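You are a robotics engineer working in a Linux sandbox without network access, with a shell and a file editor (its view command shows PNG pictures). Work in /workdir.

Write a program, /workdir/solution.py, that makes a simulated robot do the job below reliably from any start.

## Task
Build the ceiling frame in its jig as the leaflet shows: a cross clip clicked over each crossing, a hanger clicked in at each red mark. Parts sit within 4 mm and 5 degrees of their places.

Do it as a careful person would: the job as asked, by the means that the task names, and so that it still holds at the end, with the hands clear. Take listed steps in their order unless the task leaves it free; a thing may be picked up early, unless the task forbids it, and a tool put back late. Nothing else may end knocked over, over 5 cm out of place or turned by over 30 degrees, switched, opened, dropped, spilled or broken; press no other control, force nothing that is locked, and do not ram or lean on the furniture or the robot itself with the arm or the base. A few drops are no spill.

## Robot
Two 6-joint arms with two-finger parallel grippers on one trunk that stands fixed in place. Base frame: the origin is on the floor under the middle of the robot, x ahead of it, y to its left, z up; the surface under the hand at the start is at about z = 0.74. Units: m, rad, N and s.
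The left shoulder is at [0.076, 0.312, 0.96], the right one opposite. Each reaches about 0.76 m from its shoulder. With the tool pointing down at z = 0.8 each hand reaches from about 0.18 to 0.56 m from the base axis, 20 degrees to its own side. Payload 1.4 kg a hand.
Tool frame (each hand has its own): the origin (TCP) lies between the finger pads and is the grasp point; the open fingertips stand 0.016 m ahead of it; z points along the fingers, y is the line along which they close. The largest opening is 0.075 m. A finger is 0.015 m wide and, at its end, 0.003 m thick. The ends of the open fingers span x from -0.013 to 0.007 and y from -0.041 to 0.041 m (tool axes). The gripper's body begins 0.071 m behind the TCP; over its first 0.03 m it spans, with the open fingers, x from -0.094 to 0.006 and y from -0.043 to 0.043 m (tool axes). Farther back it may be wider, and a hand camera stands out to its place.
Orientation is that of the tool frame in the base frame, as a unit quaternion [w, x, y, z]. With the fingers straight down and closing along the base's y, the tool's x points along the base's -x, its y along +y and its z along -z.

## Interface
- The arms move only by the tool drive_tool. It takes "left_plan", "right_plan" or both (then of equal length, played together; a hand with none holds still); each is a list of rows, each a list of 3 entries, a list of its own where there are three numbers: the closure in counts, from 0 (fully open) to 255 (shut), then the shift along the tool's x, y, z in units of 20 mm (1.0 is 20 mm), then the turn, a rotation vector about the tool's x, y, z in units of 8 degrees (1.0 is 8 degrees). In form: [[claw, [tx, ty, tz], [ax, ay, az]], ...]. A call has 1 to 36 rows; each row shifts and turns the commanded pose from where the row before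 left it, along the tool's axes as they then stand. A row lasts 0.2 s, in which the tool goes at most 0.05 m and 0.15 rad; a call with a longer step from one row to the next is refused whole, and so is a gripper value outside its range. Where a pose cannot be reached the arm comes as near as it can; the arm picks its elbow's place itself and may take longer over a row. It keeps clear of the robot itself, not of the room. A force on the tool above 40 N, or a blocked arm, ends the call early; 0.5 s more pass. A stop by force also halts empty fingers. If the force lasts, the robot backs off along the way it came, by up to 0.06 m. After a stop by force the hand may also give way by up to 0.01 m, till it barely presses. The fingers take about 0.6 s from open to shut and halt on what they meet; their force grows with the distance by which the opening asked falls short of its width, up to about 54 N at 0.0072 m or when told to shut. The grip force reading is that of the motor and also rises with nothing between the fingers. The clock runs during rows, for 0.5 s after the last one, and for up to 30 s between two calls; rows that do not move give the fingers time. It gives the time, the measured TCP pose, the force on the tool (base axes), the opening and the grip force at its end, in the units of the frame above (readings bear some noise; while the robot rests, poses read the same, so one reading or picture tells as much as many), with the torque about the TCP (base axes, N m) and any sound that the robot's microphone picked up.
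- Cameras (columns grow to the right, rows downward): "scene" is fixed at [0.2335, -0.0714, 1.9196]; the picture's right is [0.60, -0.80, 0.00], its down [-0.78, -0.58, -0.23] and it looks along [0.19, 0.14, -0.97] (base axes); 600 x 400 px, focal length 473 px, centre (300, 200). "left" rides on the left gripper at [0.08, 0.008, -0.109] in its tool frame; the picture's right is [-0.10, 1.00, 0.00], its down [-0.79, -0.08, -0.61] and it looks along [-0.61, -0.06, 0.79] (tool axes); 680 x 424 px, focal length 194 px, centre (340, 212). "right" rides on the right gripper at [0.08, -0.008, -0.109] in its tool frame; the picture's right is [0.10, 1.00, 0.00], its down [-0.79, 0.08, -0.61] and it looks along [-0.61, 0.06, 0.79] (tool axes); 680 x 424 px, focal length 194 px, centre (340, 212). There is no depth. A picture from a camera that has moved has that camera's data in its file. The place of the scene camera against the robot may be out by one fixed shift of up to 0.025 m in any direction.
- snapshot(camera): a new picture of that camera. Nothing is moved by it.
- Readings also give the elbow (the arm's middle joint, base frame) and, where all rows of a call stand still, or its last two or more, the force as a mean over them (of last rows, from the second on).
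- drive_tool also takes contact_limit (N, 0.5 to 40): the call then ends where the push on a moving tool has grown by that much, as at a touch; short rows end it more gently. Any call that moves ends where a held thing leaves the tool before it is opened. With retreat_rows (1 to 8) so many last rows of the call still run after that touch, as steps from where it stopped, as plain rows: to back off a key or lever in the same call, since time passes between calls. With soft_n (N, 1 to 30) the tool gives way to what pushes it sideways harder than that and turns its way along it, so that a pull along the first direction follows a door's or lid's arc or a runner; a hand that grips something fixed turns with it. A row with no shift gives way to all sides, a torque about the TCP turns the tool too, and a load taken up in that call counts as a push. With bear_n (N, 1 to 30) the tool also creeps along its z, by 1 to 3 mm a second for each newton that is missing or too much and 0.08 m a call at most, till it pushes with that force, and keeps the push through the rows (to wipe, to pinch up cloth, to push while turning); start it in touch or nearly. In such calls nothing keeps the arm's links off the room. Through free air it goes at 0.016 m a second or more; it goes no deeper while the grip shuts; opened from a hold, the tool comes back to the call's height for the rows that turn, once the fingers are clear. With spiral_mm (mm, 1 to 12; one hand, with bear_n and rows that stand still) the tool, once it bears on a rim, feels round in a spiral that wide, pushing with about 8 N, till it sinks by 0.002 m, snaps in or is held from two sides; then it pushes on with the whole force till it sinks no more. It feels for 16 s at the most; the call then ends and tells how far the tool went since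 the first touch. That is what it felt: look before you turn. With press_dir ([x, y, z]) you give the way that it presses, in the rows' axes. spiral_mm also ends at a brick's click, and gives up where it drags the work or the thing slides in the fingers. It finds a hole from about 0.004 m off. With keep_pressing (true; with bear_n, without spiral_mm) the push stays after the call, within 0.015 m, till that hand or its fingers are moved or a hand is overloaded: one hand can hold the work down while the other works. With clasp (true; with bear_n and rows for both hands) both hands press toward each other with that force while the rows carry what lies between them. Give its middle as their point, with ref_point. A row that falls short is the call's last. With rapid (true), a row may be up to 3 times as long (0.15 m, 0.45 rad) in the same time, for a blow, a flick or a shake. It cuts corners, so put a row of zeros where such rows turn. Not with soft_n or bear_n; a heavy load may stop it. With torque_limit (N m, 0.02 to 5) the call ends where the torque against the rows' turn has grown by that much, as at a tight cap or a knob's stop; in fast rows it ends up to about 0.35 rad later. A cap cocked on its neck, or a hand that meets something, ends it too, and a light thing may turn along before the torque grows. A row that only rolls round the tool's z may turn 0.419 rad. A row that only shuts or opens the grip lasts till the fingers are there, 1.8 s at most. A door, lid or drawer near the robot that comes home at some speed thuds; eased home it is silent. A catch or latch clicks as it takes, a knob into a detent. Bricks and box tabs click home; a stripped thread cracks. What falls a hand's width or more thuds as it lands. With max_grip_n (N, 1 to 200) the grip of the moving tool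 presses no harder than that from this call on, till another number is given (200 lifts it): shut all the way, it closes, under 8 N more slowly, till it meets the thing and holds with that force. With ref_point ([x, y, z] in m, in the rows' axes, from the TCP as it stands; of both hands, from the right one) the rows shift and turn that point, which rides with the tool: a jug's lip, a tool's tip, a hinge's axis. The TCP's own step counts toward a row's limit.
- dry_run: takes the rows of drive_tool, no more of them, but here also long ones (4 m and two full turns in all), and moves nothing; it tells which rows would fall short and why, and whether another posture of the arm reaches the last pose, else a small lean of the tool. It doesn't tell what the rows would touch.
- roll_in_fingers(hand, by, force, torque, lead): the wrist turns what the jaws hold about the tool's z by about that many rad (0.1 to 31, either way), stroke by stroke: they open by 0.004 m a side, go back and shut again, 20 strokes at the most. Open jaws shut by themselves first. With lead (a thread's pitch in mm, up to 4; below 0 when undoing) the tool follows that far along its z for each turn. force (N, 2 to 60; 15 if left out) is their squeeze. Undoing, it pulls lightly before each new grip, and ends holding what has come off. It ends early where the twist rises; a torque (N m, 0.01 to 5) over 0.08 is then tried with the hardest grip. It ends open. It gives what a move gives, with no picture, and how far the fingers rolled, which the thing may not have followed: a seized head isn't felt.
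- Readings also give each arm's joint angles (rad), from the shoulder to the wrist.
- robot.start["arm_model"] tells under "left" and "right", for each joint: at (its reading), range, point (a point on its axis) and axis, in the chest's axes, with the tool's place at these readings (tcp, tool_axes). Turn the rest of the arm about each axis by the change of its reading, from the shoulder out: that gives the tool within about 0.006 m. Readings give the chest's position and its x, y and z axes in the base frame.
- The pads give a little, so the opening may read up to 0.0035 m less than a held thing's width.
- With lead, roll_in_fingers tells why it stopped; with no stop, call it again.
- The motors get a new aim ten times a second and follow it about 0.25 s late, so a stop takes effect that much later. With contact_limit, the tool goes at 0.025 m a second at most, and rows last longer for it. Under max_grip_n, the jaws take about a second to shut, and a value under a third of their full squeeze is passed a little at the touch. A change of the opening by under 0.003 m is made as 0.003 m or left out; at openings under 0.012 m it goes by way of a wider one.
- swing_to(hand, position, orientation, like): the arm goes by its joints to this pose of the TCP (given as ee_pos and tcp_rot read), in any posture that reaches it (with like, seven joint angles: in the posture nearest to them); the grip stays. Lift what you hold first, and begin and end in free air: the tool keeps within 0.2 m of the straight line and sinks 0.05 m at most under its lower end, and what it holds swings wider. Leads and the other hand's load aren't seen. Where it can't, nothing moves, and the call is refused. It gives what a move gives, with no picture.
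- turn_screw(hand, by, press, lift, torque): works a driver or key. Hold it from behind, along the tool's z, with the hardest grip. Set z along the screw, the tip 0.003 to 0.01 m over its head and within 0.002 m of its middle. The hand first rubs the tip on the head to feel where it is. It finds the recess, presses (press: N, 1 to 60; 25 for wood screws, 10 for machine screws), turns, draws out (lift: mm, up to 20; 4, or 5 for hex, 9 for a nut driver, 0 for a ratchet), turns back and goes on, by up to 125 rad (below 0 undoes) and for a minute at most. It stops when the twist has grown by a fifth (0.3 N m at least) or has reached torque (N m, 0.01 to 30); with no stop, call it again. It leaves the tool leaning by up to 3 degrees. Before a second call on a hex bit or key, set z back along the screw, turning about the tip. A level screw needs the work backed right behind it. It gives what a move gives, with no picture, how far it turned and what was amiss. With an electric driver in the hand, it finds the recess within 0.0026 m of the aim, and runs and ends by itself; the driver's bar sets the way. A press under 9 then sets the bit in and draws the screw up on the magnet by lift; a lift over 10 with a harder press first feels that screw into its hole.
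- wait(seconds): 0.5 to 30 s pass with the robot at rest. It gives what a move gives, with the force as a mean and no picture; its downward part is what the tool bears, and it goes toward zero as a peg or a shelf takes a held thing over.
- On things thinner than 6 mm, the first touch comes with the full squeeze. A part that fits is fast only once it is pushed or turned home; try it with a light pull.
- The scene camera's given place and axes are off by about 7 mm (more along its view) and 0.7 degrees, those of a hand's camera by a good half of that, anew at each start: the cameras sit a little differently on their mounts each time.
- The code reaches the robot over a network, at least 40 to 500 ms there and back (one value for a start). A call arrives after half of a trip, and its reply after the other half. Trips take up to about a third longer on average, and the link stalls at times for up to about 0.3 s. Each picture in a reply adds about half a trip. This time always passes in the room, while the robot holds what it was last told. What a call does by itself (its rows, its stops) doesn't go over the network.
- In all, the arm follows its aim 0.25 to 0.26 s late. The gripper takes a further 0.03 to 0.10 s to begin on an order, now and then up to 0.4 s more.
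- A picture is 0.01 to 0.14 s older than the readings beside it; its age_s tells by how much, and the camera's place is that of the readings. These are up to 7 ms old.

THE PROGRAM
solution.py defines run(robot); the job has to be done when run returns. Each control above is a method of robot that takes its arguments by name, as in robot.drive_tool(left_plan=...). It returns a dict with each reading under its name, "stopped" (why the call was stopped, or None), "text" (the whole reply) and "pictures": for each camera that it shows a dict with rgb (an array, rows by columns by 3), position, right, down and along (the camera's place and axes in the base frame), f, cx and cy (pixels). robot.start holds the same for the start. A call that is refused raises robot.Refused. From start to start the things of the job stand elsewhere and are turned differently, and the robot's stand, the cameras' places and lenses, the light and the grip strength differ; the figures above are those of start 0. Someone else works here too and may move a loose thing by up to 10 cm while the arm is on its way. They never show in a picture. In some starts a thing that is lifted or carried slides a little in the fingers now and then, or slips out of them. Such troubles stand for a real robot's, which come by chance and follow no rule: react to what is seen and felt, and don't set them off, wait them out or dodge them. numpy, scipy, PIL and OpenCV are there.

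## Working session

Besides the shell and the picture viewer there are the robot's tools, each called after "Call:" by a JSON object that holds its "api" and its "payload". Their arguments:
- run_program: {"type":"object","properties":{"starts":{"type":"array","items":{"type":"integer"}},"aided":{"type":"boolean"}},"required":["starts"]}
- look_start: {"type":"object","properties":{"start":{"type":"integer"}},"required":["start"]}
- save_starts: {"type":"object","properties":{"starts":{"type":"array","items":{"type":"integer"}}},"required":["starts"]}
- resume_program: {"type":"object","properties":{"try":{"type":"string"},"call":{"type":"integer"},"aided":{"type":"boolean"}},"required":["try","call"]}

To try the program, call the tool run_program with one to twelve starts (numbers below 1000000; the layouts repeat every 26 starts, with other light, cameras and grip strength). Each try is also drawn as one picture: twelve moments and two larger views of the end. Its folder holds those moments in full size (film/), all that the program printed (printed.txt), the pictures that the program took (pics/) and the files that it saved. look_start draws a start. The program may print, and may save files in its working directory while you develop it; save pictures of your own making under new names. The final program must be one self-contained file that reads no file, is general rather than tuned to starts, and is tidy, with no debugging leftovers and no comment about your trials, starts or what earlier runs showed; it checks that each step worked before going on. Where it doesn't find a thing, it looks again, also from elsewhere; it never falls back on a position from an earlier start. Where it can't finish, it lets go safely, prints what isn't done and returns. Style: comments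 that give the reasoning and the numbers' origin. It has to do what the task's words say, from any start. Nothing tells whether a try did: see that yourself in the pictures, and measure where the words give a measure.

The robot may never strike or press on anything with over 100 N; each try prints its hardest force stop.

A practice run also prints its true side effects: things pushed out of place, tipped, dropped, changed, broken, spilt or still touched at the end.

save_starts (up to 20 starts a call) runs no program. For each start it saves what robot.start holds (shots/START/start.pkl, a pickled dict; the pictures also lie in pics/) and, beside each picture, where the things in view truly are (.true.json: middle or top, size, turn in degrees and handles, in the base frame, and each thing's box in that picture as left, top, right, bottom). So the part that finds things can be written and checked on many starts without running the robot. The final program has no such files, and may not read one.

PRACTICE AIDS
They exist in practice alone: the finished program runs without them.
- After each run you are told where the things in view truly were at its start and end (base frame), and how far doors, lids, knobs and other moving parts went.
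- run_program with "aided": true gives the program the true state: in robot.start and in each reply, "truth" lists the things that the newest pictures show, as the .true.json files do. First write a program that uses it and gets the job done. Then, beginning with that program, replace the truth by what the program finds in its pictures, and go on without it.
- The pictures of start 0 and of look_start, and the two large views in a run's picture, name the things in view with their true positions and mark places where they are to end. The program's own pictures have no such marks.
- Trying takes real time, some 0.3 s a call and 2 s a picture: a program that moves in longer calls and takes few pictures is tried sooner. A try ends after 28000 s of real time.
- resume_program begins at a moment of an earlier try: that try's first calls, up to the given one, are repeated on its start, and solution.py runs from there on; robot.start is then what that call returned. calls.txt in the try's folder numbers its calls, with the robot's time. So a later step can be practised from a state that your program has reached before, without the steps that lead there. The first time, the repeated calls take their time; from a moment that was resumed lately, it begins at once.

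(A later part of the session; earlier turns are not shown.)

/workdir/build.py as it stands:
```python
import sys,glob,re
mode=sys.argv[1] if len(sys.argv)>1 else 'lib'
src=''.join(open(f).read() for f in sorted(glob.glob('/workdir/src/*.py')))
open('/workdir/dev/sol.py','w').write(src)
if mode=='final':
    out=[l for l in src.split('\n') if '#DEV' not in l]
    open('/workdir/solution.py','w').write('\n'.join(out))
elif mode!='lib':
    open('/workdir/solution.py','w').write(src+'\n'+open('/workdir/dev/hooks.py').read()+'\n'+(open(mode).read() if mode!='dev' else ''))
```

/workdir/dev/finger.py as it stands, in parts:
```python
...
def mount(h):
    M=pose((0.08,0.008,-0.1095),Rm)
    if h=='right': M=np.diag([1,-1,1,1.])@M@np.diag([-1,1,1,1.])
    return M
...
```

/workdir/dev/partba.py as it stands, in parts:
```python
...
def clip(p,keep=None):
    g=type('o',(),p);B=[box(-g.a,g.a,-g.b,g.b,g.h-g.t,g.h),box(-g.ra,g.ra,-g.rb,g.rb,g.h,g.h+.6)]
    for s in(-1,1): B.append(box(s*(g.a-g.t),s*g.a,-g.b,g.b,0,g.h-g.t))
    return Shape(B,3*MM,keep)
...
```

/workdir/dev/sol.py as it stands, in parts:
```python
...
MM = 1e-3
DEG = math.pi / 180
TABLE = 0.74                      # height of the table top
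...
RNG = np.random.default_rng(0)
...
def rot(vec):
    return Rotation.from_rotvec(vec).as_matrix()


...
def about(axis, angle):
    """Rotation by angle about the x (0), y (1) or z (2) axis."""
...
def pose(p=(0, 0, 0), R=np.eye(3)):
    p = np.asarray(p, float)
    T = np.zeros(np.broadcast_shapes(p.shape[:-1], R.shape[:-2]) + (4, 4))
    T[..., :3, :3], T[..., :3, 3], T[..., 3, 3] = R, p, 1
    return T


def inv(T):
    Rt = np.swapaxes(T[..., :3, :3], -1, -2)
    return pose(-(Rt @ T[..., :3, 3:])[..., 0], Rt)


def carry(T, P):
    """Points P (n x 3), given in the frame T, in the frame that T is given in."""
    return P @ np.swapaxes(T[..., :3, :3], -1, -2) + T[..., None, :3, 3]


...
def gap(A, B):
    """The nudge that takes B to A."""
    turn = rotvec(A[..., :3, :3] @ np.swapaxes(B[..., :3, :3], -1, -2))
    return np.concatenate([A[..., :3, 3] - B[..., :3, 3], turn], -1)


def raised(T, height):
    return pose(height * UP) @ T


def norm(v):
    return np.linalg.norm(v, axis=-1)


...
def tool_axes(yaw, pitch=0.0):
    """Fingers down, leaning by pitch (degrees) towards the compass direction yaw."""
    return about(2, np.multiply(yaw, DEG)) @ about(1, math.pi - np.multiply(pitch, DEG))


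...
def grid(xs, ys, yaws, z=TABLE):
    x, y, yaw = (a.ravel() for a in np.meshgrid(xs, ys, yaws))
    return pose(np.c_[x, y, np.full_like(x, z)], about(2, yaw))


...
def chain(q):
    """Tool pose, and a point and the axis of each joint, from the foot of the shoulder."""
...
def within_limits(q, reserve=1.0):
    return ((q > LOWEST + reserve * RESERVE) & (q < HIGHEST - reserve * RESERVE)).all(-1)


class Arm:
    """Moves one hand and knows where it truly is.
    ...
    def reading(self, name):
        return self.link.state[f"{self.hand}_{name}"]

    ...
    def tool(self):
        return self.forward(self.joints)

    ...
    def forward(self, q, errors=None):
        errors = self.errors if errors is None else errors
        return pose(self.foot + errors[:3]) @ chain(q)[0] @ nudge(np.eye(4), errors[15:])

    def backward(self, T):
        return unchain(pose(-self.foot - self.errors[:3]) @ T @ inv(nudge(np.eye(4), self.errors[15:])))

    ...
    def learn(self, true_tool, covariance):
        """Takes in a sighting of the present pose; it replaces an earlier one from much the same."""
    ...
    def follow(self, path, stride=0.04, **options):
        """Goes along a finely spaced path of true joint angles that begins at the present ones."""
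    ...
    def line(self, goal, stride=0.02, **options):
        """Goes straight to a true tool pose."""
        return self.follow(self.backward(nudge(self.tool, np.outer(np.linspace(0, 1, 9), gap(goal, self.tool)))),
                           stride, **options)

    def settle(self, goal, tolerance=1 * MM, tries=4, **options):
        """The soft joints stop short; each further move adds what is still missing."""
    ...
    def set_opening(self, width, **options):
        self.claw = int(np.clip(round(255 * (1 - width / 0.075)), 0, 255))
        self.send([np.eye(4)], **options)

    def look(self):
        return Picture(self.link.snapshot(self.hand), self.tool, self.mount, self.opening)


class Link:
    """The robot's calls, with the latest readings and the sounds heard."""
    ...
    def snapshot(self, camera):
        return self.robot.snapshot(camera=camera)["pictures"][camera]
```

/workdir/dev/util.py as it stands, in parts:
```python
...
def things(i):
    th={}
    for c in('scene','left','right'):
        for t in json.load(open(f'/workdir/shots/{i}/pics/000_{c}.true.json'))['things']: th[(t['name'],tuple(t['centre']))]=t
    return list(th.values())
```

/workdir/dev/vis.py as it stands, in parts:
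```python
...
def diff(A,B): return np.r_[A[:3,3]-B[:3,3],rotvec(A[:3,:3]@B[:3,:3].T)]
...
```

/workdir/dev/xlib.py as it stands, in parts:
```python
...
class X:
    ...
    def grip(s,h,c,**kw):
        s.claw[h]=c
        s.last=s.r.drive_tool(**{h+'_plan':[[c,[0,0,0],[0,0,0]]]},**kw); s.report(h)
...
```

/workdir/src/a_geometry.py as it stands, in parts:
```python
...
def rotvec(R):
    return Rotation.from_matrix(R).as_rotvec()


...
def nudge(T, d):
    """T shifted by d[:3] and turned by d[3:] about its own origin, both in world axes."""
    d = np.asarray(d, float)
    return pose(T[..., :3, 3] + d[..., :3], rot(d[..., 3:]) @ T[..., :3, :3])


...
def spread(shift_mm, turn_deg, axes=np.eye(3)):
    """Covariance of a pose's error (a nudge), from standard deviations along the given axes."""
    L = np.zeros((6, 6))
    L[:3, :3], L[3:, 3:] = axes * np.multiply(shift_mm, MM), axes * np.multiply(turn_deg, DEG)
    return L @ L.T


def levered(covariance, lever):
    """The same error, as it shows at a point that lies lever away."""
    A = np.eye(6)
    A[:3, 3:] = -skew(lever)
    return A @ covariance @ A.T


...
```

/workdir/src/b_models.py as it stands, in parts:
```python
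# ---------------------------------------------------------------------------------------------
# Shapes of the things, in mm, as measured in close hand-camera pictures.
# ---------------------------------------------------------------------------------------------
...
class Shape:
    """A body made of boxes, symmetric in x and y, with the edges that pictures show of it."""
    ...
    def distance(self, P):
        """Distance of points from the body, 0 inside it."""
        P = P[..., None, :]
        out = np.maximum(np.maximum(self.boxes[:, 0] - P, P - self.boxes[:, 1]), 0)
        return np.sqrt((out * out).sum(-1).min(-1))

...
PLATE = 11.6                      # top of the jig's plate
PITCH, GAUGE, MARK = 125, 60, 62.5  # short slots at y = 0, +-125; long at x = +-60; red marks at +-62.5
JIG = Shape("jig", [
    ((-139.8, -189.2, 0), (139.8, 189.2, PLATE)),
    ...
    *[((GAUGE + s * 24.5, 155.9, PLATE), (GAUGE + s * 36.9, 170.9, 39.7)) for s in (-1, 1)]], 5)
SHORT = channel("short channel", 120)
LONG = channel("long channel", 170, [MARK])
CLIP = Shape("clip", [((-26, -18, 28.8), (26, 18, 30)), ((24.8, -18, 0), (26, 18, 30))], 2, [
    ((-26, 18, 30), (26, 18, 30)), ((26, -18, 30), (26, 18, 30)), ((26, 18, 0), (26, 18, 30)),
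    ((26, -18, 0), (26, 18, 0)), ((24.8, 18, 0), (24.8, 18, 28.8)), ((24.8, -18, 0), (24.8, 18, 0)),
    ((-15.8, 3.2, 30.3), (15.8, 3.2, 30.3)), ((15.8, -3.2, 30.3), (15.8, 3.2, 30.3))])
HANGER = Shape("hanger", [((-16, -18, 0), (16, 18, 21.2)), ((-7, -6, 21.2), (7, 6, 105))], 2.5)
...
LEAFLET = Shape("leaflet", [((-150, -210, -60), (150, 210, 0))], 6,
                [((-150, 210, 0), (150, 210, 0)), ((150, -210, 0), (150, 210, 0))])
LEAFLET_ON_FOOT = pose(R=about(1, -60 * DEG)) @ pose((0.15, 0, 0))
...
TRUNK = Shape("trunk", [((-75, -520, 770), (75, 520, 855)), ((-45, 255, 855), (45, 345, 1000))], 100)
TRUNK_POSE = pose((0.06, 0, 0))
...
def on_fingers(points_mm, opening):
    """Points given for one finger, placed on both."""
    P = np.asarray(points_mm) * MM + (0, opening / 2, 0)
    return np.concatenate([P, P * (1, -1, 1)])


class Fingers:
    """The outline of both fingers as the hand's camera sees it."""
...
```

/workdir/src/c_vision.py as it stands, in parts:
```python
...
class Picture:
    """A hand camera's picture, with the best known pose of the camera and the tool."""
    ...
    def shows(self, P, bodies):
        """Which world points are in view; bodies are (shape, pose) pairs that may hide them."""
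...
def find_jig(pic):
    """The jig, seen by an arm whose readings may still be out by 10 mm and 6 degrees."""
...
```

```bash
cd /workdir && cat > src/e_room.py <<'E'


# ---------------------------------------------------------------------------------------------
# Keeping clear: the hand is a cloud of balls, everything else is boxes.
# ---------------------------------------------------------------------------------------------

def finger_balls():
    """(x, y, z, radius) in mm, row by row up the finger; higher balls include a margin."""
    balls = []
    for z, back, front, radius in ((14.3, -2, 1, 1.5), (11, -6, 5, 1.5), (7, -10.5, 5, 1.5), (2, -14, 5, 1.8),
                                   (-4, -18, 4.5, 2.3), (-10, -22, 4, 3), (-17, -25, 3, 4),
                                   (-26, -30, 2, 6), (-38, -40, 0, 9), (-55, -65, -3, 14)):
        count = 1 + math.ceil((front - back) / max(6, 1.8 * radius))
        balls += [(x, radius, z, radius) for x in np.linspace(back, front, count)]
    return np.array(balls)


FINGER_BALLS = finger_balls()
BODY_BALLS = np.array([*[(x, y, -90, 23) for x in (-12, -44, -76) for y in (-38, 0, 38)],
                       (-44, 0, -125, 40), (-44, 0, -166, 42),                    # motors
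                       (83, 0, -112, 31), (45, 0, -125, 24), (10, 0, -130, 24)]) * MM  # camera, bracket


def room(P, radii, bodies, table=True):
    """For each row of balls, the least distance from the bodies and the table (up to 40 mm)."""
    free = np.minimum(P[..., 2] - TABLE - radii if table else np.full(P.shape[:-1], 1.0), 0.04)
    radii = np.broadcast_to(radii, free.shape)
    for shape, T in bodies:
        Q = carry(inv(T), P)
        near = np.maximum(shape.lo - Q, Q - shape.hi).max(-1) < radii + 0.04
        if near.any():
            free[near] = np.minimum(free[near], shape.distance(Q[near]) - radii[near])
    return free.min(-1)


def hand_room(arm, q, opening, bodies):
    """Clearance of hand, wrist and forearm at joint angles q (n x 6); opening may differ by row."""
    T, joints = arm.forward(q), chain(q)[1] + arm.foot
    fingers = on_fingers(FINGER_BALLS[:, :3], 0)
    fingers = fingers + np.multiply.outer(np.ones(len(q)) * opening / 2, np.sign(fingers) * (0, 1, 0))
    links = np.stack([joints[:, 3] + s * (joints[:, 2] - joints[:, 3]) for s in (0, 0.2, 0.4)], 1)
    P = np.concatenate([carry(T, fingers), carry(T, BODY_BALLS[:, :3]), links], 1)
    return room(P, np.r_[np.tile(FINGER_BALLS[:, 3], 2) * MM, BODY_BALLS[:, 3], [0.045] * 3], bodies)


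def find_route(arm, goal, bodies, load=None):
    """A path of joint angles to the goal angles that keeps 20 mm clear, except near its ends.

    load holds the points of a carried part, in the tool frame. The lowest route is preferred,
    so that a part that slips has not far to fall."""
    def clearance(q):
        free = hand_room(arm, q, arm.opening, bodies)
        return free if load is None else np.minimum(free, room(carry(arm.forward(q), load), 0, bodies))

    def lifted(q, height):
        T = arm.forward(q)
        above = arm.backward(raised(T, height))
        if within_limits(above, 0.5):
            return above
        return q - np.eye(6)[1] * height / max(0.3, norm(T[:2, 3] - arm.foot[:2]))

    start = arm.joints
    ends = clearance(np.array([start, goal])) - 2 * MM
    heights = sorted(((a, b) for a in (0, 0.03, 0.06, 0.1, 0.15) for b in (0, 0.03, 0.06, 0.1, 0.15)), key=sum)
    options = [[lifted(start, a), lifted(goal, b)] for a, b in heights]
    for k in range(150):
        via = lifted((start + goal) / 2, 0.12) + RNG.normal(size=6) * (0.1 + k / 300)
        options.append([lifted(start, RNG.uniform(0, 0.15)), via, lifted(goal, RNG.uniform(0, 0.15))])
    for vias in options:
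        corners = np.array([start, *vias, goal])
        path = np.concatenate([np.linspace(a, b, 1 + math.ceil(np.abs(b - a).max() / 0.03))[1:]
                               for a, b in zip(corners, corners[1:])] + [[goal]])
        path = np.concatenate([[start], path])
        way = np.r_[0, np.cumsum(norm(np.diff(arm.forward(path)[:, :3, 3], axis=0)))]
        need = np.minimum(0.02, np.minimum(ends[0] + 0.15 * way, ends[1] + 0.15 * (way[-1] - way)))
        if within_limits(corners[1:-1], -0.5).all() and all(
                (clearance(path[::k]) >= need[::k]).all() for k in (5, 1)):
            return path
    return None
E
cat > src/f_plan.py <<'E'


# ---------------------------------------------------------------------------------------------
# Which hand takes which part how, and where it is set down in between if it needs a new grip.
# ---------------------------------------------------------------------------------------------

PAD = np.array([-1, 0, 7.5]) * MM  # the spot of the pads that is laid on a part, 8 mm from the tip
HOVER = 35 * MM                    # the hand comes straight down from this height
REGRIP = 1.5                       # cost of setting a part down, against that of awkward grips


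class Kind:
    """A sort of part: its shape, the ways to hold it and the ways it can lie on a flat top."""

    def __init__(self, shape, grips, rests, steepest):
        """grips: (closing axis, width, spot, cost); steepest: the tool's largest lean at the seat."""
        self.shape, self.steepest = shape, steepest * DEG
        found = [(about(axis, turn) @ tool_axes(yaw), spot, width, cost) for axis, width, spot, cost in grips
                 for yaw in ((90, -90), (0, 180))[axis] for turn in np.arange(0, 360, 7.5) * DEG]
        R, spots, widths, self.costs = map(np.array, zip(*found))
        self.grasps, self.widths = pose(spots * MM - R @ PAD, R), widths * MM   # tool in part frame
        self.rests = []
        for turn in rests:
            T = pose(-rot(np.multiply(turn, DEG)) @ shape.middle, rot(np.multiply(turn, DEG)))
            self.rests.append(raised(T, -carry(T, shape.points)[:, 2].min()))


def channel_kind(shape):
    grips = [(1, 47, (x, 0, 11.5), (x / 60) ** 2) for x in range(-80, 81, 20)]
    return Kind(shape, grips, [(0, 0, 0)], 45)


SHORTS, LONGS = channel_kind(SHORT), channel_kind(LONG)
CLIPS = Kind(CLIP, [(0, 52, (0, 0, 22), 0), (1, 36, (0, 0, 27.5), 0.2)],
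             [(0, 0, 0), (90, 0, 0), (0, 90, 0), (180, 0, 0)], 35)
# A hanger is held by its stem. Lying, it rests on the edge of its foot and on the stem's end.
HANGERS = Kind(HANGER, [(1, 12, (x, 0, z), abs(x) / 30 + (z - 55) ** 2 / 4000) for x in (-3, 0, 3) for z in range(45, 96, 10)]
               + [(0, 14, (0, y, z), abs(y) / 30 + (z - 55) ** 2 / 4000) for y in (-3, 0, 3) for z in range(45, 96, 10)],
               [(0, 0, 0), (0, 96, 0), (98, 0, 0)], 25)
HALF_TURN = pose(R=about(2, math.pi))   # every part looks the same after this


class Part:
    def __init__(self, kind, T):
        self.kind, self.pose = kind, T
        self.seat = None          # the seat that it has been put in

    @property
    def body(self):
        return self.kind.shape, self.pose


def lean(tools):
    return np.arccos(np.clip(-tools[..., 2, 2], -1, 1))


def strain(arm, tools, reserve=1.0):
    """How awkward tool poses are for an arm; infinite if it can't take them."""
    q = arm.backward(tools)
    cost = (lean(tools) / (60 * DEG)) ** 2 + 4 * np.maximum(1.0 - q[..., 2], 0) ** 2
    cost += np.maximum(np.abs(q[..., 5]) - 1.5, 0) + np.maximum(np.abs(q[..., 3:5]).max(-1) - 1.1, 0)
    return np.where(within_limits(q, reserve) & (lean(tools) < 100 * DEG), cost, np.inf)


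def grasp_costs(arm, kind, T, grasps, widths, bodies, reserve=1.0):
    """Costs of holding a part at T, given that the open hand must fit in and get away upward."""
    tools = T @ grasps
    cost = strain(arm, tools, reserve)
    for height in (0, HOVER, HOVER / 2):
        ok = np.isfinite(cost)
        if ok.any():
            q = arm.backward(raised(tools[ok], height))
            free = hand_room(arm, q, widths[ok] + 8 * MM, [(kind.shape, T), *bodies])
            fits = within_limits(q, reserve / 2) & (free > (2 * reserve - 1) * 1.5 * MM)
            cost[ok] += np.where(fits, np.maximum(1 - free / (3.5 * MM), 0) * 0.3, np.inf)
    return cost


class Planner:
    def __init__(self, arms, jig):
        self.arms, self.jig = arms, jig

    def seating(self, arm, kind, seats, grasps, widths, bodies, reserve=1.0):
        """For each grasp, the cost of the best seat and that seat's pose."""
        poses = np.array([S @ turn for S in seats for turn in (np.eye(4), HALF_TURN)])
        slant = lean(poses[:, None] @ grasps)
        cost = np.full(slant.shape, np.inf)
        for k, S in enumerate(poses):
            ok = slant[k] < kind.steepest + (1 - reserve) * 10 * DEG
            cost[k, ok] = grasp_costs(arm, kind, S, grasps[ok], widths[ok], bodies, reserve)
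        cost += (slant / kind.steepest) ** 2
        return cost.min(0), poses[cost.argmin(0)]

    def spots(self, kind, bodies, rests):
        """Free places to set a part down: on the table around the jig, or on its plate."""
        # The table's near edge lies 0.17 m before the jig's middle.
        places = self.jig @ grid(np.arange(-0.1, 0.27, 0.04), np.arange(-0.48, 0.49, 0.04), np.arange(0, 360, 30) * DEG, 0)
        local = (inv(self.jig) @ places)[:, :2, 3]
        places = raised(places, (np.abs(local) < JIG.hi[:2]).all(1)[:, None] * PLATE * MM)
        places = np.concatenate([places @ rest for rest in rests])
        P = carry(places, kind.shape.points[::max(1, len(kind.shape.points) // 60)])
        walls = [(RAILS if shape is JIG else shape, T) for shape, T in bodies]
        on_table = carry(inv(self.jig), P)[..., 0].min(1) > -0.15
        return places[on_table & (room(P, 0, walls, table=False) > 15 * MM)]

    def best_stopover(self, kind, holds, finishes, bodies):
        """The best place to set a part down, so that a new grip can take it to a seat.

        holds and finishes list (arm, grasps, widths, costs) for the way there and the way on.
        Gives the total cost, the place, and the indices of the hold and its grasp."""
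        places = self.spots(kind, bodies, kind.rests[:1])
        there, on = ([strain(arm, places[:, None] @ grasps) + costs for arm, grasps, _, costs in leg]
                     for leg in (holds, finishes))
        hope = sum(np.min([c.min(1, initial=np.inf) for c in leg], 0) for leg in (there, on))
        best = (np.inf, None, None, None)
        for k in np.argsort(hope)[:150]:
            if hope[k] >= best[0] - 0.1:
                break
            there, on = ([grasp_costs(arm, kind, places[k], grasps, widths, bodies) + costs
                          for arm, grasps, widths, costs in leg] for leg in (holds, finishes))
            hold = int(np.argmin([c.min(initial=np.inf) for c in there]))
            total = there[hold].min(initial=np.inf) + min(c.min(initial=np.inf) for c in on)
            if total < best[0]:
                best = (total, places[k], hold, there[hold].argmin())
        return best

    def finishes(self, kind, seats, bodies):
        """Per arm, the cost of seating a part with each of its grasps."""
        return [self.seating(arm, kind, seats, kind.grasps, kind.widths, bodies)[0] + kind.costs for arm in self.arms]

    def choose(self, parts, seats, bodies_without):
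        """The part to take next, with the arm and the index of the grasp; None if there is none."""
        kind = parts[0].kind
        finishes = self.finishes(kind, seats, bodies_without(*parts))
        starts = [(part, arm, finish, grasp_costs(arm, kind, part.pose, kind.grasps, kind.widths, bodies_without(part)))
                  for part in parts for arm, finish in zip(self.arms, finishes)]
        part, arm, finish, start = min(starts, key=lambda s: (s[2] + s[3]).min())
        best = ((finish + start).min(), part, arm, (finish + start).argmin())
        if best[0] > REGRIP + 1:
            for part, arm, _, start in sorted(starts, key=lambda s: s[3].min()):
                ok = np.nonzero(np.isfinite(start))[0]
                if not len(ok) or start.min() + REGRIP > best[0] - 1:
                    continue
                hold = (arm, kind.grasps[ok], kind.widths[ok], (start + kind.costs)[ok])
                total, _, _, grasp = self.best_stopover(kind, [hold], self.shortlist(kind, finishes), bodies_without(part))
                if total + REGRIP < best[0]:
                    best = (total + REGRIP, part, arm, ok[grasp])
        return best if np.isfinite(best[0]) else None

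    def shortlist(self, kind, finishes):
        picks = [np.argsort(cost)[:min(60, np.isfinite(cost).sum())] for cost in finishes]
        return [(arm, kind.grasps[k], kind.widths[k], cost[k]) for arm, cost, k in zip(self.arms, finishes, picks)]

    def destination(self, arm, kind, grasp, width, seats, bodies):
        """Where a part that is held with this grasp goes: its pose there, and whether that's a seat."""
        grasps, widths = grasp[None], np.array([width])
        (cost,), (seat,) = self.seating(arm, kind, seats, grasps, widths, bodies, reserve=0.5)
        if cost < REGRIP + 1:
            return seat, True
        onward = self.shortlist(kind, self.finishes(kind, seats, bodies))
        total, place, _, _ = self.best_stopover(kind, [(arm, grasps, widths, np.zeros(1))], onward, bodies)
        return (seat, True) if np.isfinite(cost) and cost < total + REGRIP else (place, False)


def seat_at(x, y, z, yaw):
    return pose(np.array([x, y, z]) * MM, about(2, yaw * DEG))


# The leaflet's steps 2 to 6, with the seats in the jig's frame. The far hangers go in first:
# standing, they would be in the hand's way.
STEPS = [(SHORTS, [seat_at(0, y, PLATE, 0) for y in (-PITCH, 0, PITCH)]),
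         (LONGS, [seat_at(x, 0, PLATE + 18, 90) for x in (-GAUGE, GAUGE)]),
         *[(CLIPS, [seat_at(x, y, PLATE + 36 - 28.8, 0) for y in (-PITCH, 0, PITCH)]) for x in (-GAUGE, GAUGE)],
         *[(HANGERS, [seat_at(x, y, PLATE + 19.3, 90) for y in (-MARK, MARK)]) for x in (GAUGE, -GAUGE)]]
E
python - <<'E'
s=open('/workdir/src/b_models.py').read()
a=s.index('JIG = Shape');b=s.index('SHORT = channel')
s=s[:a]+'''RAIL_BOXES = [
    ((121.1, -164.5, PLATE), (136.7, 164.5, 21.3)),
    ((GAUGE - 36.9, 170.9, PLATE), (GAUGE + 36.9, 186.4, 39.7)),
    *[((100.4, y + s * 25.2, PLATE), (121.1, y + s * 37.6, 21.3)) for y in (0, PITCH) for s in (-1, 1)],
    *[((GAUGE + s * 24.5, 155.9, PLATE), (GAUGE + s * 36.9, 170.9, 39.7)) for s in (-1, 1)]]
JIG = Shape("jig", [((-139.8, -189.2, 0), (139.8, 189.2, PLATE)), *RAIL_BOXES], 5)
RAILS = Shape("the jig without the middle of its plate",
              [((125, -189.2, 0), (139.8, 189.2, PLATE)), ((-139.8, 175, 0), (139.8, 189.2, PLATE)), *RAIL_BOXES], 50)
'''+s[b:]
open('/workdir/src/b_models.py','w').write(s)
E
cat >> dev/util.py <<'E'
KINDS={'s':SHORTS,'l':LONGS,'g':CLIPS,'c':HANGERS}
def truthpose(t):
    R=about(2,t['yaw']*DEG)
    if t['tilt']>45: R=R@about(1,t['tilt']*DEG)
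    return pose(np.array(t['centre'])-R[:,2]*t['size'][2]/2,R)
def true_parts(i): return [Part(KINDS[t['name'][0]],truthpose(t)) for t in things(i%26) if t['name']!='leaflet']
def true_jig(i):
    o=pickle.load(open('/workdir/dev/jigs.pkl','rb')); p=o[i%26,'left'][2][:2,3]*.6+o[i%26,'right'][2][:2,3]*.4
    return pose((round((p[0]-.335)/.05)*.05+.335,round((p[1]-.025)/.05)*.05+.025,TABLE))
E
python build.py; cat > dev/t_plan.py <<'E'
from util import *
import sol
class R: start={}
link=Link(R); arms=[Arm(link,h) for h in('left','right')]
for i in (map(int,sys.argv[1:]) if len(sys.argv)>1 else range(26)):
    J=true_jig(i); parts=true_parts(i); t0=time.time()
    fixed=[(JIG,J),(TRUNK,TRUNK_POSE),(LEAFLET,J@pose((0.28,0,0))@LEAFLET_ON_FOOT)]
    bw=lambda *ps: fixed+[p.body for p in parts if p not in ps]
    pl=Planner(arms,J); out=[]
    for kind,seats in STEPS:
        seats=[J@s for s in seats]; n=0
        while seats and n<10:
            n+=1; loose=[p for p in parts if p.kind is kind and p.seat is None]
            c=pl.choose(loose,seats,bw) if loose else None
            if c is None:
                out.append('!!%s%s'%(kind.shape.name[:2],[np.round(p.pose[:2,3],2).tolist() for p in loose])); break
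            cost,p,a,g=c; l0=lean(p.pose@kind.grasps[g])/DEG
            T,final=pl.destination(a,kind,kind.grasps[g],kind.widths[g],seats,bw(p))
            if T is None: out.append('!!dest'); break
            out.append('%s%s%d%s%d'%(kind.shape.name[0],a.hand[0].upper(),l0,'>' if final else '~',lean(T@kind.grasps[g])/DEG))
            p.pose=T
            if final: p.seat=T; seats=[s for s in seats if norm(s[:3,3]-T[:3,3])>.01]
    print(i,J[:2,3],len(parts),'%.0fs'%(time.time()-t0),len(out),' '.join(out),flush=True)
E
(python dev/t_plan.py 0 1 2 3 4 5 6 7 8 9 10 11 12 > v/p1.txt 2>&1 &) ; timeout 560 python dev/t_plan.py 13 14 15 16 17 18 19 20 21 22 23 24 25 > v/p2.txt 2>&1; cat v/p1.txt v/p2.txt
```

```text
0 [0.44 0.12] 15 11s 16 sL0>0 sL7>7 sL14>14 lR14>14 lR37>37 cL22>22 cL30>30 cL30>30 !!cl[[0.63, 0.09], [0.64, -0.01], [0.73, -0.08]] hR43~52 hL0>0 hR36~59 hL7>7 hR36~59 hL0>0 !!ha[[0.68, -0.29]]
1 [0.44 0.08] 15 22s 19 sL0>0 sL7>7 sL14>14 lR7>7 lR30>30 cL30>30 cL30>30 cR52~52 cL0>0 cR45~45 cR7>7 !!cl[[0.64, 0.11], [0.67, 0.04]] hR36~59 hL0>0 hR36~59 hL14>14 hR43~52 hR0>0 !!ha[[0.41, -0.42]]
2 [0.44 0.12] 15 10s 15 sL0>0 sL7>7 sL7>7 lR14>14 lL22>22 cL30>30 cL30>30 cR45~45 cL0>0 !!cl[[0.67, 0.16], [0.63, 0.07], [0.65, -0.01]] hR43~52 hL0>0 hR43~52 hL7>7 !!ha[[0.44, -0.29], [0.64, -0.28]]
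3 [0.34 0.08] 15 19s 19 sL0>0 sL7>7 sL7>7 lR0>0 lR7>7 cL0>0 cL0>0 cL14>14 cR7>7 cR14>14 cL22>22 hR43~52 hR0>0 hR43~52 hL0>0 hR36~59 hR0>0 hR36~59 hL0>0
4 [0.39 0.03] 15 24s 13 sL0>0 sL7>7 sL14>14 lR0>0 lR7>7 cL14>14 cR22>22 cR22>22 cL30>30 cL30>30 !!cl[[0.6, -0.01]] !!ha[[0.34, -0.5], [0.28, -0.38], [0.41, -0.52], [0.41, -0.37]] !!ha[[0.34, -0.5], [0.28, -0.38], [0.41, -0.52], [0.41, -0.37]]
5 [0.44 0.03] 15 16s 16 sL0>0 sL7>7 sL22>22 lR0>0 lR22>22 cR22>22 cL22>22 cL30>30 !!cl[[0.66, 0.08], [0.65, -0.02], [0.68, -0.11]] hR43~52 hR14>14 hR20~75 hL7>7 hR36~59 hR0>0 !!ha[[0.47, -0.39]]
6 [0.44 0.12] 15 16s 17 sL0>0 sL7>7 !!sh[[0.6, 0.62]] lR14>14 lR37>37 cL22>22 cR30>30 cL37>37 !!cl[[0.67, 0.18], [0.64, 0.09], [0.67, -0.02]] hR43~52 hL0>0 hR36~59 hL7>7 hR36~59 hR7>7 hR20~75 hL7>7
7 [0.39 0.18] 15 16s 19 sL0>0 sL7>7 sL7>7 lL7>7 lL22>22 cL7>7 cL22>22 cL14>14 cL22>22 cL30>30 cR37~37 cL0>0 hR36~59 hL0>0 hR36~59 hL0>0 hR36~59 hL0>0 !!ha[[0.53, -0.24]]
8 [0.44 0.12] 15 16s 19 sL0>0 sL7>7 sL14>14 lR14>14 lR37>37 cL30>30 cL30>30 cL37>37 cR45~45 cL0>0 !!cl[[0.67, 0.13], [0.65, 0.04]] hR0~0 hL0>0 hR36~59 hL7>7 hR36~59 hR7>7 hR36~59 hL0>0
9 [0.34 0.08] 15 24s 18 sL0>0 sL7>7 sL7>7 lR0>0 lR7>7 cL0>0 cL7>7 cL7>7 cL22>22 cR22>22 cL30>30 hR36~59 hR0>0 hR36~59 hL0>0 hR36~59 hR0>0 !!ha[[0.5, -0.32]]
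10 [0.44 0.12] 15 16s 18 sL0>0 sL7>7 sL14>14 lR14>14 lR37>37 cL22>22 cL22>22 cL22>22 cR45~45 cL7>7 !!cl[[0.66, 0.04], [0.78, -0.1]] hR37~37 hL0>0 hR43~52 hL7>7 hR20~75 hR7>7 !!ha[[0.42, -0.29]]
11 [0.44 0.03] 15 14s 18 sL0>0 sL7>7 sL22>22 lR0>0 lR22>22 cR30>30 cL30>30 cL30>30 cL45~45 cL0>0 !!cl[[0.67, 0.01], [0.67, -0.11]] hR43~52 hR14>14 hR28~67 hL7>7 hR43~52 hR0>0 !!ha[[0.6, -0.45]]
13 [ 0.39 -0.03] 15 11s 15 sL0>0 sL7>7 sL30>30 lR0>0 lR0>0 cL14>14 cR22>22 cR22>22 cR22>22 cL30>30 cL30>30 hR0>0 hR43~52 hR14>14 !!ha[[0.34, -0.45], [0.69, -0.44]]
14 [0.39 0.03] 15 14s 17 sL0>0 sL7>7 sL14>14 lR0>0 lR7>7 cL7>7 cR22>22 cL22>22 cL22>22 cR37>37 cL45~45 cL0>0 hR36~59 hL0>0 hR36~59 hR0>0 !!ha[[0.33, -0.38], [0.53, -0.4]]
15 [0.34 0.03] 15 16s 18 sL0>0 sL7>7 sL7>7 lR0>0 lR0>0 cL0>0 cL7>7 cL7>7 cR7>7 cR14>14 cL22>22 hR43~52 hR0>0 hR36~59 hL0>0 hR36~59 hR0>0 !!ha[[0.25, -0.48]]
16 [0.44 0.12] 15 15s 17 sL0>0 sL7>7 sL7>7 lR14>14 lR37>37 cL30>30 cL30>30 cL37>37 !!cl[[0.67, 0.08], [0.63, 0.01], [0.64, -0.06]] hR43~52 hL0>0 hR43~52 hL7>7 hR36~59 hR7>7 hR28~67 hL0>0
17 [0.39 0.18] 15 17s 19 sL0>0 sL7>7 sL14>14 lL7>7 lR14>14 cL14>14 cL7>7 cL22>22 cL30>30 cR45~45 cL0>0 !!cl[[0.63, 0.07]] hR43~52 hL0>0 hL43~52 hL0>0 hR43~52 hL0>0 !!ha[[0.47, -0.25]]
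18 [0.34 0.08] 15 15s 18 sL0>0 sL7>7 sL7>7 lR0>0 lR7>7 cL7>7 cR14>14 cL14>14 cR22>22 cL22>22 cL30>30 hR0>0 hR43~52 hL0>0 hR36~59 hR0>0 hR36~59 hL0>0
19 [0.39 0.08] 15 11s 17 sL0>0 sL7>7 sL7>7 lR0>0 lR14>14 cL14>14 cL7>7 cL30>30 cL22>22 cR30>30 cR30>30 hR22>22 hR36~59 hL0>0 hR43~52 hR0>0 !!ha[[0.28, -0.32]]
20 [ 0.44 -0.03] 15 12s 16 sL7>7 sL7>7 sL22>22 lR0>0 lR14>14 cL14>14 cR30>30 cL37>37 cR45~45 cR0>0 !!cl[[0.63, 0.0], [0.64, -0.08]] hR43~52 hR7>7 hR28~67 hL14>14 !!ha[[0.49, -0.52], [0.59, -0.53]]
21 [0.44 0.12] 15 14s 16 sL0>0 sL7>7 sL7>7 lR14>14 lL22>22 cL30>30 cR45~45 cL0>0 cR45~45 cL0>0 !!cl[[0.67, 0.26], [0.66, 0.17], [0.67, 0.09]] hR36~59 hL7>7 hR36~59 hL7>7 !!ha[[0.38, -0.27], [0.59, -0.34]]
22 [0.34 0.08] 15 18s 17 sL0>0 sL7>7 sL7>7 lR0>0 lR7>7 cL0>0 cL7>7 cL14>14 cR7>7 cR22>22 cL22>22 hR0>0 hR36~59 hL0>0 hR28~67 hR0>0 !!ha[[0.29, -0.34]]
23 [0.39 0.08] 15 24s 19 sL0>0 sL7>7 sL14>14 lR0>0 lR14>14 cL14>14 cL14>14 cL14>14 cR22>22 cR30>30 cL30>30 hR36~59 hL0>0 hR36~59 hL7>7 hR36~59 hR0>0 hR28~67 hR14>14
24 [0.34 0.03] 15 22s 19 sL0>0 sL7>7 sL7>7 lR0>0 lR0>0 cL0>0 cL7>7 cL14>14 cR14>14 cR22>22 cR30>30 hR43~52 hR0>0 hR28~67 hL0>0 hR43~52 hR0>0 hR43~52 hR0>0
25 [0.39 0.08] 15 19s 20 sL0>0 sL7>7 sL7>7 lR0>0 lR14>14 cL14>14 cL14>14 cL22>22 cL30>30 cR22>22 cR45~45 cL0>0 hR36~59 hL0>0 hR43~52 hL7>7 hR43~52 hR0>0 hR36~59 hL0>0
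```

```bash
cd /workdir && head -5 runs/006_start7/calls.txt | cut -c1-200; sed -n 45,52p runs/006_start7/calls.txt | cut -c1-200; ls runs/006_start7/pics | head -12
cat > src/g_job.py <<'E'


# ---------------------------------------------------------------------------------------------
# The job
# ---------------------------------------------------------------------------------------------

class Trouble(Exception):
    """A step did not go as planned."""


class Job:
    def __init__(self, robot):
        self.link = Link(robot)
        self.arms = [Arm(self.link, hand) for hand in ("left", "right")]
        self.jig = self.leaflet = None
        self.parts = []
        self.held, self.grasp = None, None     # the part in a hand, and the tool's pose in its frame

    def bodies(self, *without):
        fixed = [(TRUNK, TRUNK_POSE), (JIG, self.jig), (LEAFLET, self.leaflet)]
        return [b for b in fixed if b[1] is not None] + [p.body for p in self.parts if p not in without]

    # -- moving about --

    def travel(self, arm, goal):
        """Takes a hand, with what it holds, to a tool pose; the other hand makes way first."""
        for other in self.arms:
            if other is not arm and other.tool[1, 3] * other.side < 0.4:
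                self.move(other, pose((0.24, 0.48 * other.side, 0.97), tool_axes(45 * other.side)))
        self.move(arm, goal)

    def move(self, arm, goal):
        load = None if self.held is None else carry(inv(self.grasp), self.held.kind.shape.points[::4])
        path = find_route(arm, arm.backward(goal), self.bodies(self.held), load)
        if path is None:
            raise Trouble("no free way for the hand")
        stopped = arm.follow(path)
        if stopped:
            raise Trouble(stopped)

    # -- seeing --

    def calibrate_camera(self, arm):
        """The fingers' outline tells how the camera sits on its hand."""
        pic = Picture(self.link.snapshot(arm.hand), np.eye(4), arm.mount, arm.opening)
        doubt = levered(spread((2.5, 2.5, 4.5), 0.25, arm.mount[:3, :3]), -arm.mount[:3, 3])
        match = locate(pic, Fingers(arm.opening), np.eye(4), doubt, tries=4000)
        if match.score > 0.75:
            arm.mount = inv(match.pose) @ arm.mount
        return match.score > 0.75

    def sight_jig(self, arm, pic):
        """Fits the jig and corrects the picture's pose by it. False if too little of it shows."""
        others = [p.body for p in self.parts]
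        match = locate(pic, JIG, self.jig, arm.doubt(self.jig[:3, 3]), others, 1000 if len(arm.sightings) > 3 else 6000)
        if match.score < 0.62 or match.seen < 0.06:
            return False
        true_tool = self.jig @ inv(match.pose) @ pic.tool
        arm.learn(true_tool, levered(match.covariance, pic.tool[:3, 3] - match.pose[:3, 3]))
        pic.tool = true_tool
        return True

    def sight_held(self, arm, pic, slip_mm, slip_deg):
        """Fits the held part. The pads fix it across them; along them it may have slipped."""
        part = self.held
        expected = pic.tool @ inv(self.grasp)
        doubt = spread((slip_mm, 0.5, slip_mm), (0.7, slip_deg, 0.7), pic.tool[:3, :3])
        doubt = levered(doubt, expected[:3, 3] - carry(pic.tool, PAD[None])[0]) + spread(0.1, 0.05)
        match = locate(pic, part.kind.shape, expected, doubt, self.bodies(part))
        if match.score > 0.5:
            part.pose, self.grasp = match.pose, inv(match.pose) @ pic.tool
        return match

    def sight_part(self, arm, pic, part, moved_mm, turned_deg):
        T = part.pose
        doubt = arm.doubt(T[:3, 3]) + spread((moved_mm, moved_mm, 0.7), (0.3, 0.3, turned_deg))
        match = locate(pic, part.kind.shape, T, doubt, self.bodies(part))
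        if match.score > 0.5:
            part.pose = match.pose
        return match

    def survey_views(self, arm):
        for azimuth, reach, height, pitch, turn in (
                (-40, 0.30, 0.93, 0, 0), (-45, 0.44, 0.90, 15, 25), (-40, 0.34, 0.88, 0, -60), (-20, 0.48, 0.92, 20, 0),
                (-5, 0.30, 0.93, 0, 0), (10, 0.48, 0.92, 20, 0), (40, 0.46, 0.92, 15, 0), (35, 0.30, 0.93, 0, 0)):
            p = arm.foot + about(2, azimuth * arm.side * DEG)[:, 0] * reach
            yield pose((p[0], p[1], height), tool_axes((azimuth + turn) * arm.side, pitch))

    def survey(self):
        pictures = []
        for arm in self.arms:
            arm.set_opening(0.075)
            self.calibrate_camera(arm)
            for view in self.survey_views(arm):
                self.travel(arm, view)
                pic = arm.look()
                if self.jig is None:
                    match = find_jig(pic)
                    x, y, _ = match.pose[:3, 3]
                    self.jig = pose((x, y, TABLE), about(2, rotvec(match.pose[:3, :3])[2]))
                self.sight_jig(arm, pic)
                pictures.append((arm, arm.read_joints, pic))
        return pictures

    # -- handling --

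    def best_opening(self, arm, part, tool, width):
        """The opening that leaves most room between the part and its neighbours."""
        openings = np.minimum(width + np.array([24, 20, 16, 12, 8]) * MM, 0.075)
        q = np.tile(arm.backward(raised(tool, 3 * MM)), (len(openings), 1))
        return openings[np.argmax(np.round(hand_room(arm, q, openings, self.bodies()) / MM))]

    def pick(self, arm, part, grasp, width):
        arm.set_opening(self.best_opening(arm, part, part.pose @ grasp, width))
        self.travel(arm, raised(part.pose @ grasp, HOVER))
        self.sight_part(arm, arm.look(), part, 6, 3)
        arm.settle(raised(part.pose @ grasp, 20 * MM), 1.5 * MM)
        self.sight_part(arm, arm.look(), part, 1, 1)
        arm.line(raised(part.pose @ grasp, 3 * MM), contact_limit=12)
        arm.settle(part.pose @ grasp, 1 * MM, 3)
        arm.set_opening(0)
        self.held, self.grasp = part, inv(part.pose) @ arm.tool
        arm.line(raised(arm.tool, HOVER))
        part.pose = arm.tool @ inv(self.grasp)
        return self.sight_held(arm, arm.look(), 2, 3)

    def release(self, arm):
        part, width = self.held, arm.opening
        part.pose = arm.tool @ inv(self.grasp)
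        arm.set_opening(self.best_opening(arm, part, arm.tool, width))
        self.held = None
        arm.line(raised(arm.tool, HOVER))

    def put_down(self, arm, place):
        self.travel(arm, raised(place @ self.grasp, 20 * MM))
        self.held.pose = arm.tool @ inv(self.grasp)
        self.sight_held(arm, arm.look(), 2, 3)
        arm.settle(raised(place @ self.grasp, 6 * MM), 2 * MM, 2)
        arm.line(raised(place @ self.grasp, -3 * MM), 0.005)
        part = self.held
        self.release(arm)
        part.pose = place
        self.sight_part(arm, arm.look(), part, 3, 3)

    def aim(self, arm, seat, height, tolerance, tries):
        """Brings the held part over its seat, by sight. Gives the error that is left."""
        part = self.held
        for k in range(tries):
            pic = arm.look()
            part.pose = pic.tool @ inv(self.grasp)
            self.sight_jig(arm, pic)
            self.sight_held(arm, pic, 1 if k else 2, 1.5 if k else 3)
            miss = gap(raised(seat, height), part.pose)
            corners = part.kind.shape.points[part.kind.shape.points[:, 2] < 2 * MM]
            off = carry(raised(seat, height), corners) - carry(part.pose, corners)
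            print(f"  aim {np.round(miss[:3] / MM, 1)} {np.round(miss[3:] / DEG, 1)} worst {np.round(np.abs(off).max(0) / MM, 1)}")  #DEV
            if np.abs(off[:, :2]).max() < tolerance and np.abs(off[:, 2]).max() < 2 * MM:
                break
            goal = nudge(arm.tool, gap(raised(seat, height) @ self.grasp, pic.tool))
            arm.settle(goal, max(tolerance, 0.6 * MM), 3)
        return miss
E
cat > dev/hooks.py <<'E'

# ================= development hooks =================
import os as _os, sys as _sys, pickle as _pk, time as _time, json as _json
np.set_printoptions(precision=2,suppress=True,linewidth=170)
_START=int(_os.getcwd().split('start')[-1].split('_')[0].split('-')[0]) if 'start' in _os.getcwd() else -1
_KINDS={'s':SHORTS,'l':LONGS,'c':CLIPS,'h':HANGERS}
class Spy:
    def __init__(s,robot,n0=0):
        s.r=robot; s.start=robot.start; s.n=n0; s.f=open('log.pkl','wb'); s.t0=_time.time(); s.last=robot.start
    def rec(s,*a): _pk.dump(a,s.f); s.f.flush()
    def __getattr__(s,name):
        fn=getattr(s.r,name)
        def call(**kw):
            o=fn(**kw); s.n+=1
            if name!='snapshot': s.last=o
            s.rec('call',s.n,name,kw,{k:v for k,v in o.items() if k!='pictures'})
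            if name!='snapshot':
                extra=[l for l in o.get('text','').split('\n') if not l.startswith(('t:','left_','right_','chest','left joints','right joints','truth'))]
                if extra: print('   [%d]'%s.n,' | '.join(extra)[:400])
            return o
        return call
SPY=None;_PICS=[0]
_look=Arm.look
def _look2(self):
    pic=_look(self); _PICS[0]+=1; pic.id=SPY.n
    SPY.rec('pic',pic.id,self.hand,cv2.imencode('.png',pic.rgb)[1],pic.tool,pic.mount,pic.opening,self.read_joints); return pic
Arm.look=_look2
_locate=locate
QUIET=[False]
def locate(pic,shape,expected,doubt,others=(),*a,**k):
    m=_locate(pic,shape,expected,doubt,others,*a,**k)
    if SPY and hasattr(pic,'id'):
        SPY.rec('fit',pic.id,shape.name,pic.tool,expected,doubt,[(s.name,T) for s,T in others],m.pose,m.score,m.seen,m.odd)
        e=gap(m.pose,expected)
        if not QUIET[0]: print('   #%d %s sc %.2f seen %.2f odd %.1f'%(pic.id,shape.name,m.score,m.seen,m.odd),np.round(e[:3]*1000,1),np.round(e[3:]/DEG,1))
    return m
def checkpoint(job,tag):
    st=dict(n=SPY.n,jig=job.jig,leaflet=job.leaflet,parts=[dict(p.__dict__,kind=p.kind.shape.name[0]) for p in job.parts],grasp=job.grasp,
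            held=job.parts.index(job.held) if job.held else None,arms=[{k:v for k,v in a.__dict__.items() if k!='link'} for a in job.arms],
            extra={k:v for k,v in job.__dict__.items() if k not in('link','arms','jig','leaflet','parts','held','grasp','planner')})
    _pk.dump(st,open('ck%d.pkl'%SPY.n,'wb')); print('== call %d t %.0f real %.0f: %s'%(SPY.n,SPY.last['t'],_time.time()-SPY.t0,tag),flush=True)
def restore(job,path):
    st=_pk.load(open(path,'rb')); job.jig,job.leaflet,job.grasp=st['jig'],st['leaflet'],st['grasp']; job.parts=[]
    for d in st['parts']:
        p=Part(_KINDS[d['kind']],d['pose']); p.__dict__.update(d,kind=p.kind); job.parts.append(p)
    job.held=None if st['held'] is None else job.parts[st['held']]
    for a,d in zip(job.arms,st['arms']): a.__dict__.update(d)
    job.__dict__.update(st['extra']); SPY.n=st['n']
def dev_job(robot,ck=None):
    global SPY
    SPY=Spy(robot); job=Job(SPY)
    if ck: restore(job,'/workdir/runs/'+ck)
    return job
def true_things(i):
    th={}
    for c in('scene','left','right'):
        for t in _json.load(open(f'/workdir/shots/{i%26}/pics/000_{c}.true.json'))['things']: th[(t['name'],tuple(t['centre']))]=t
    out=[]
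    for t in th.values():
        if t['name']=='leaflet': continue
        R=about(2,t['yaw']*DEG)
        if t['tilt']>45: R=R@about(1,t['tilt']*DEG)
        out.append(Part({'s':SHORTS,'l':LONGS,'g':CLIPS,'c':HANGERS}[t['name'][0]],pose(np.array(t['centre'])-R[:,2]*t['size'][2]/2,R)))
    return out
def status(job,arm,seat,tag):
    e=gap(arm.tool@inv(job.grasp),seat)
    print('  ',tag,'[%d] part-seat'%SPY.n,np.round(e[:3]*1000,1),np.round(e[3:]/DEG,1),'F',arm.reading('force'),'op',arm.opening,'gf',arm.reading('gripper_force'))
E
cat > dev/x1.py <<'E'
def run(robot):
    job=dev_job(robot); job.survey()
    # shift the truth into the program's frame
    J0=pose((0.385,0.075,TABLE)); job.parts=true_things(_START)
    for p in job.parts: p.pose=job.jig@inv(J0)@p.pose
    job.leaflet=job.jig@pose((0.28,0,0))@LEAFLET_ON_FOOT
    print(job.jig[:3,3],[a.errors[:3]*1000 for a in job.arms]); checkpoint(job,'surveyed')
    pl=Planner(job.arms,job.jig)
    for kind,seats in STEPS[:2]:
        seats=[job.jig@s for s in seats]
        while seats:
            cost,p,a,g=pl.choose([p for p in job.parts if p.kind is kind and p.seat is None],seats,job.bodies)
            job.pick(a,p,kind.grasps[g],kind.widths[g]); print('opening',a.opening,a.reading('gripper_force'))
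            seat,final=pl.destination(a,kind,job.grasp,kind.widths[g],seats,job.bodies(p))
            job.travel(a,raised(seat@job.grasp,0.025))
            job.aim(a,seat,0.014,0.6*MM,5); checkpoint(job,'aimed')
            status(job,a,seat,'aimed')
            for i in range(7):
                a.line(raised(a.tool,-0.003)); status(job,a,seat,'down')
            pic=a.look(); p.pose=pic.tool@inv(job.grasp); job.sight_jig(a,pic); job.sight_held(a,pic,1,2)
            e=gap(p.pose,seat); print('   seen',e[:3]*1000,e[3:]/DEG)
            job.release(a)
            pic=a.look(); job.sight_jig(a,pic); job.sight_part(a,pic,p,1,1); e=gap(p.pose,seat); print('   final',e[:3]*1000,e[3:]/DEG)
            p.seat=seat; seats=[s for s in seats if norm(s[:3,3]-seat[:3,3])>.01]; checkpoint(job,'placed')
E
python build.py dev/x1.py && python -c "import ast;ast.parse(open('solution.py').read())"
```

```text
1 3.4 s drive_tool
2 4.2 s drive_tool
3 5.0 s drive_tool
4 5.8 s drive_tool
5 6.6 s drive_tool
45 38.7 s drive_tool
46 39.5 s drive_tool
47 40.3 s drive_tool
48 41.0 s drive_tool
49 41.8 s drive_tool
50 42.6 s drive_tool
51 43.4 s drive_tool
52 44.4 s drive_tool
000_left.json
000_left.png
000_right.json
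000_right.png
000_scene.json
000_scene.png
061_left.json
061_left.png
063_left.json
063_left.png
065_left.json
065_left.png
```

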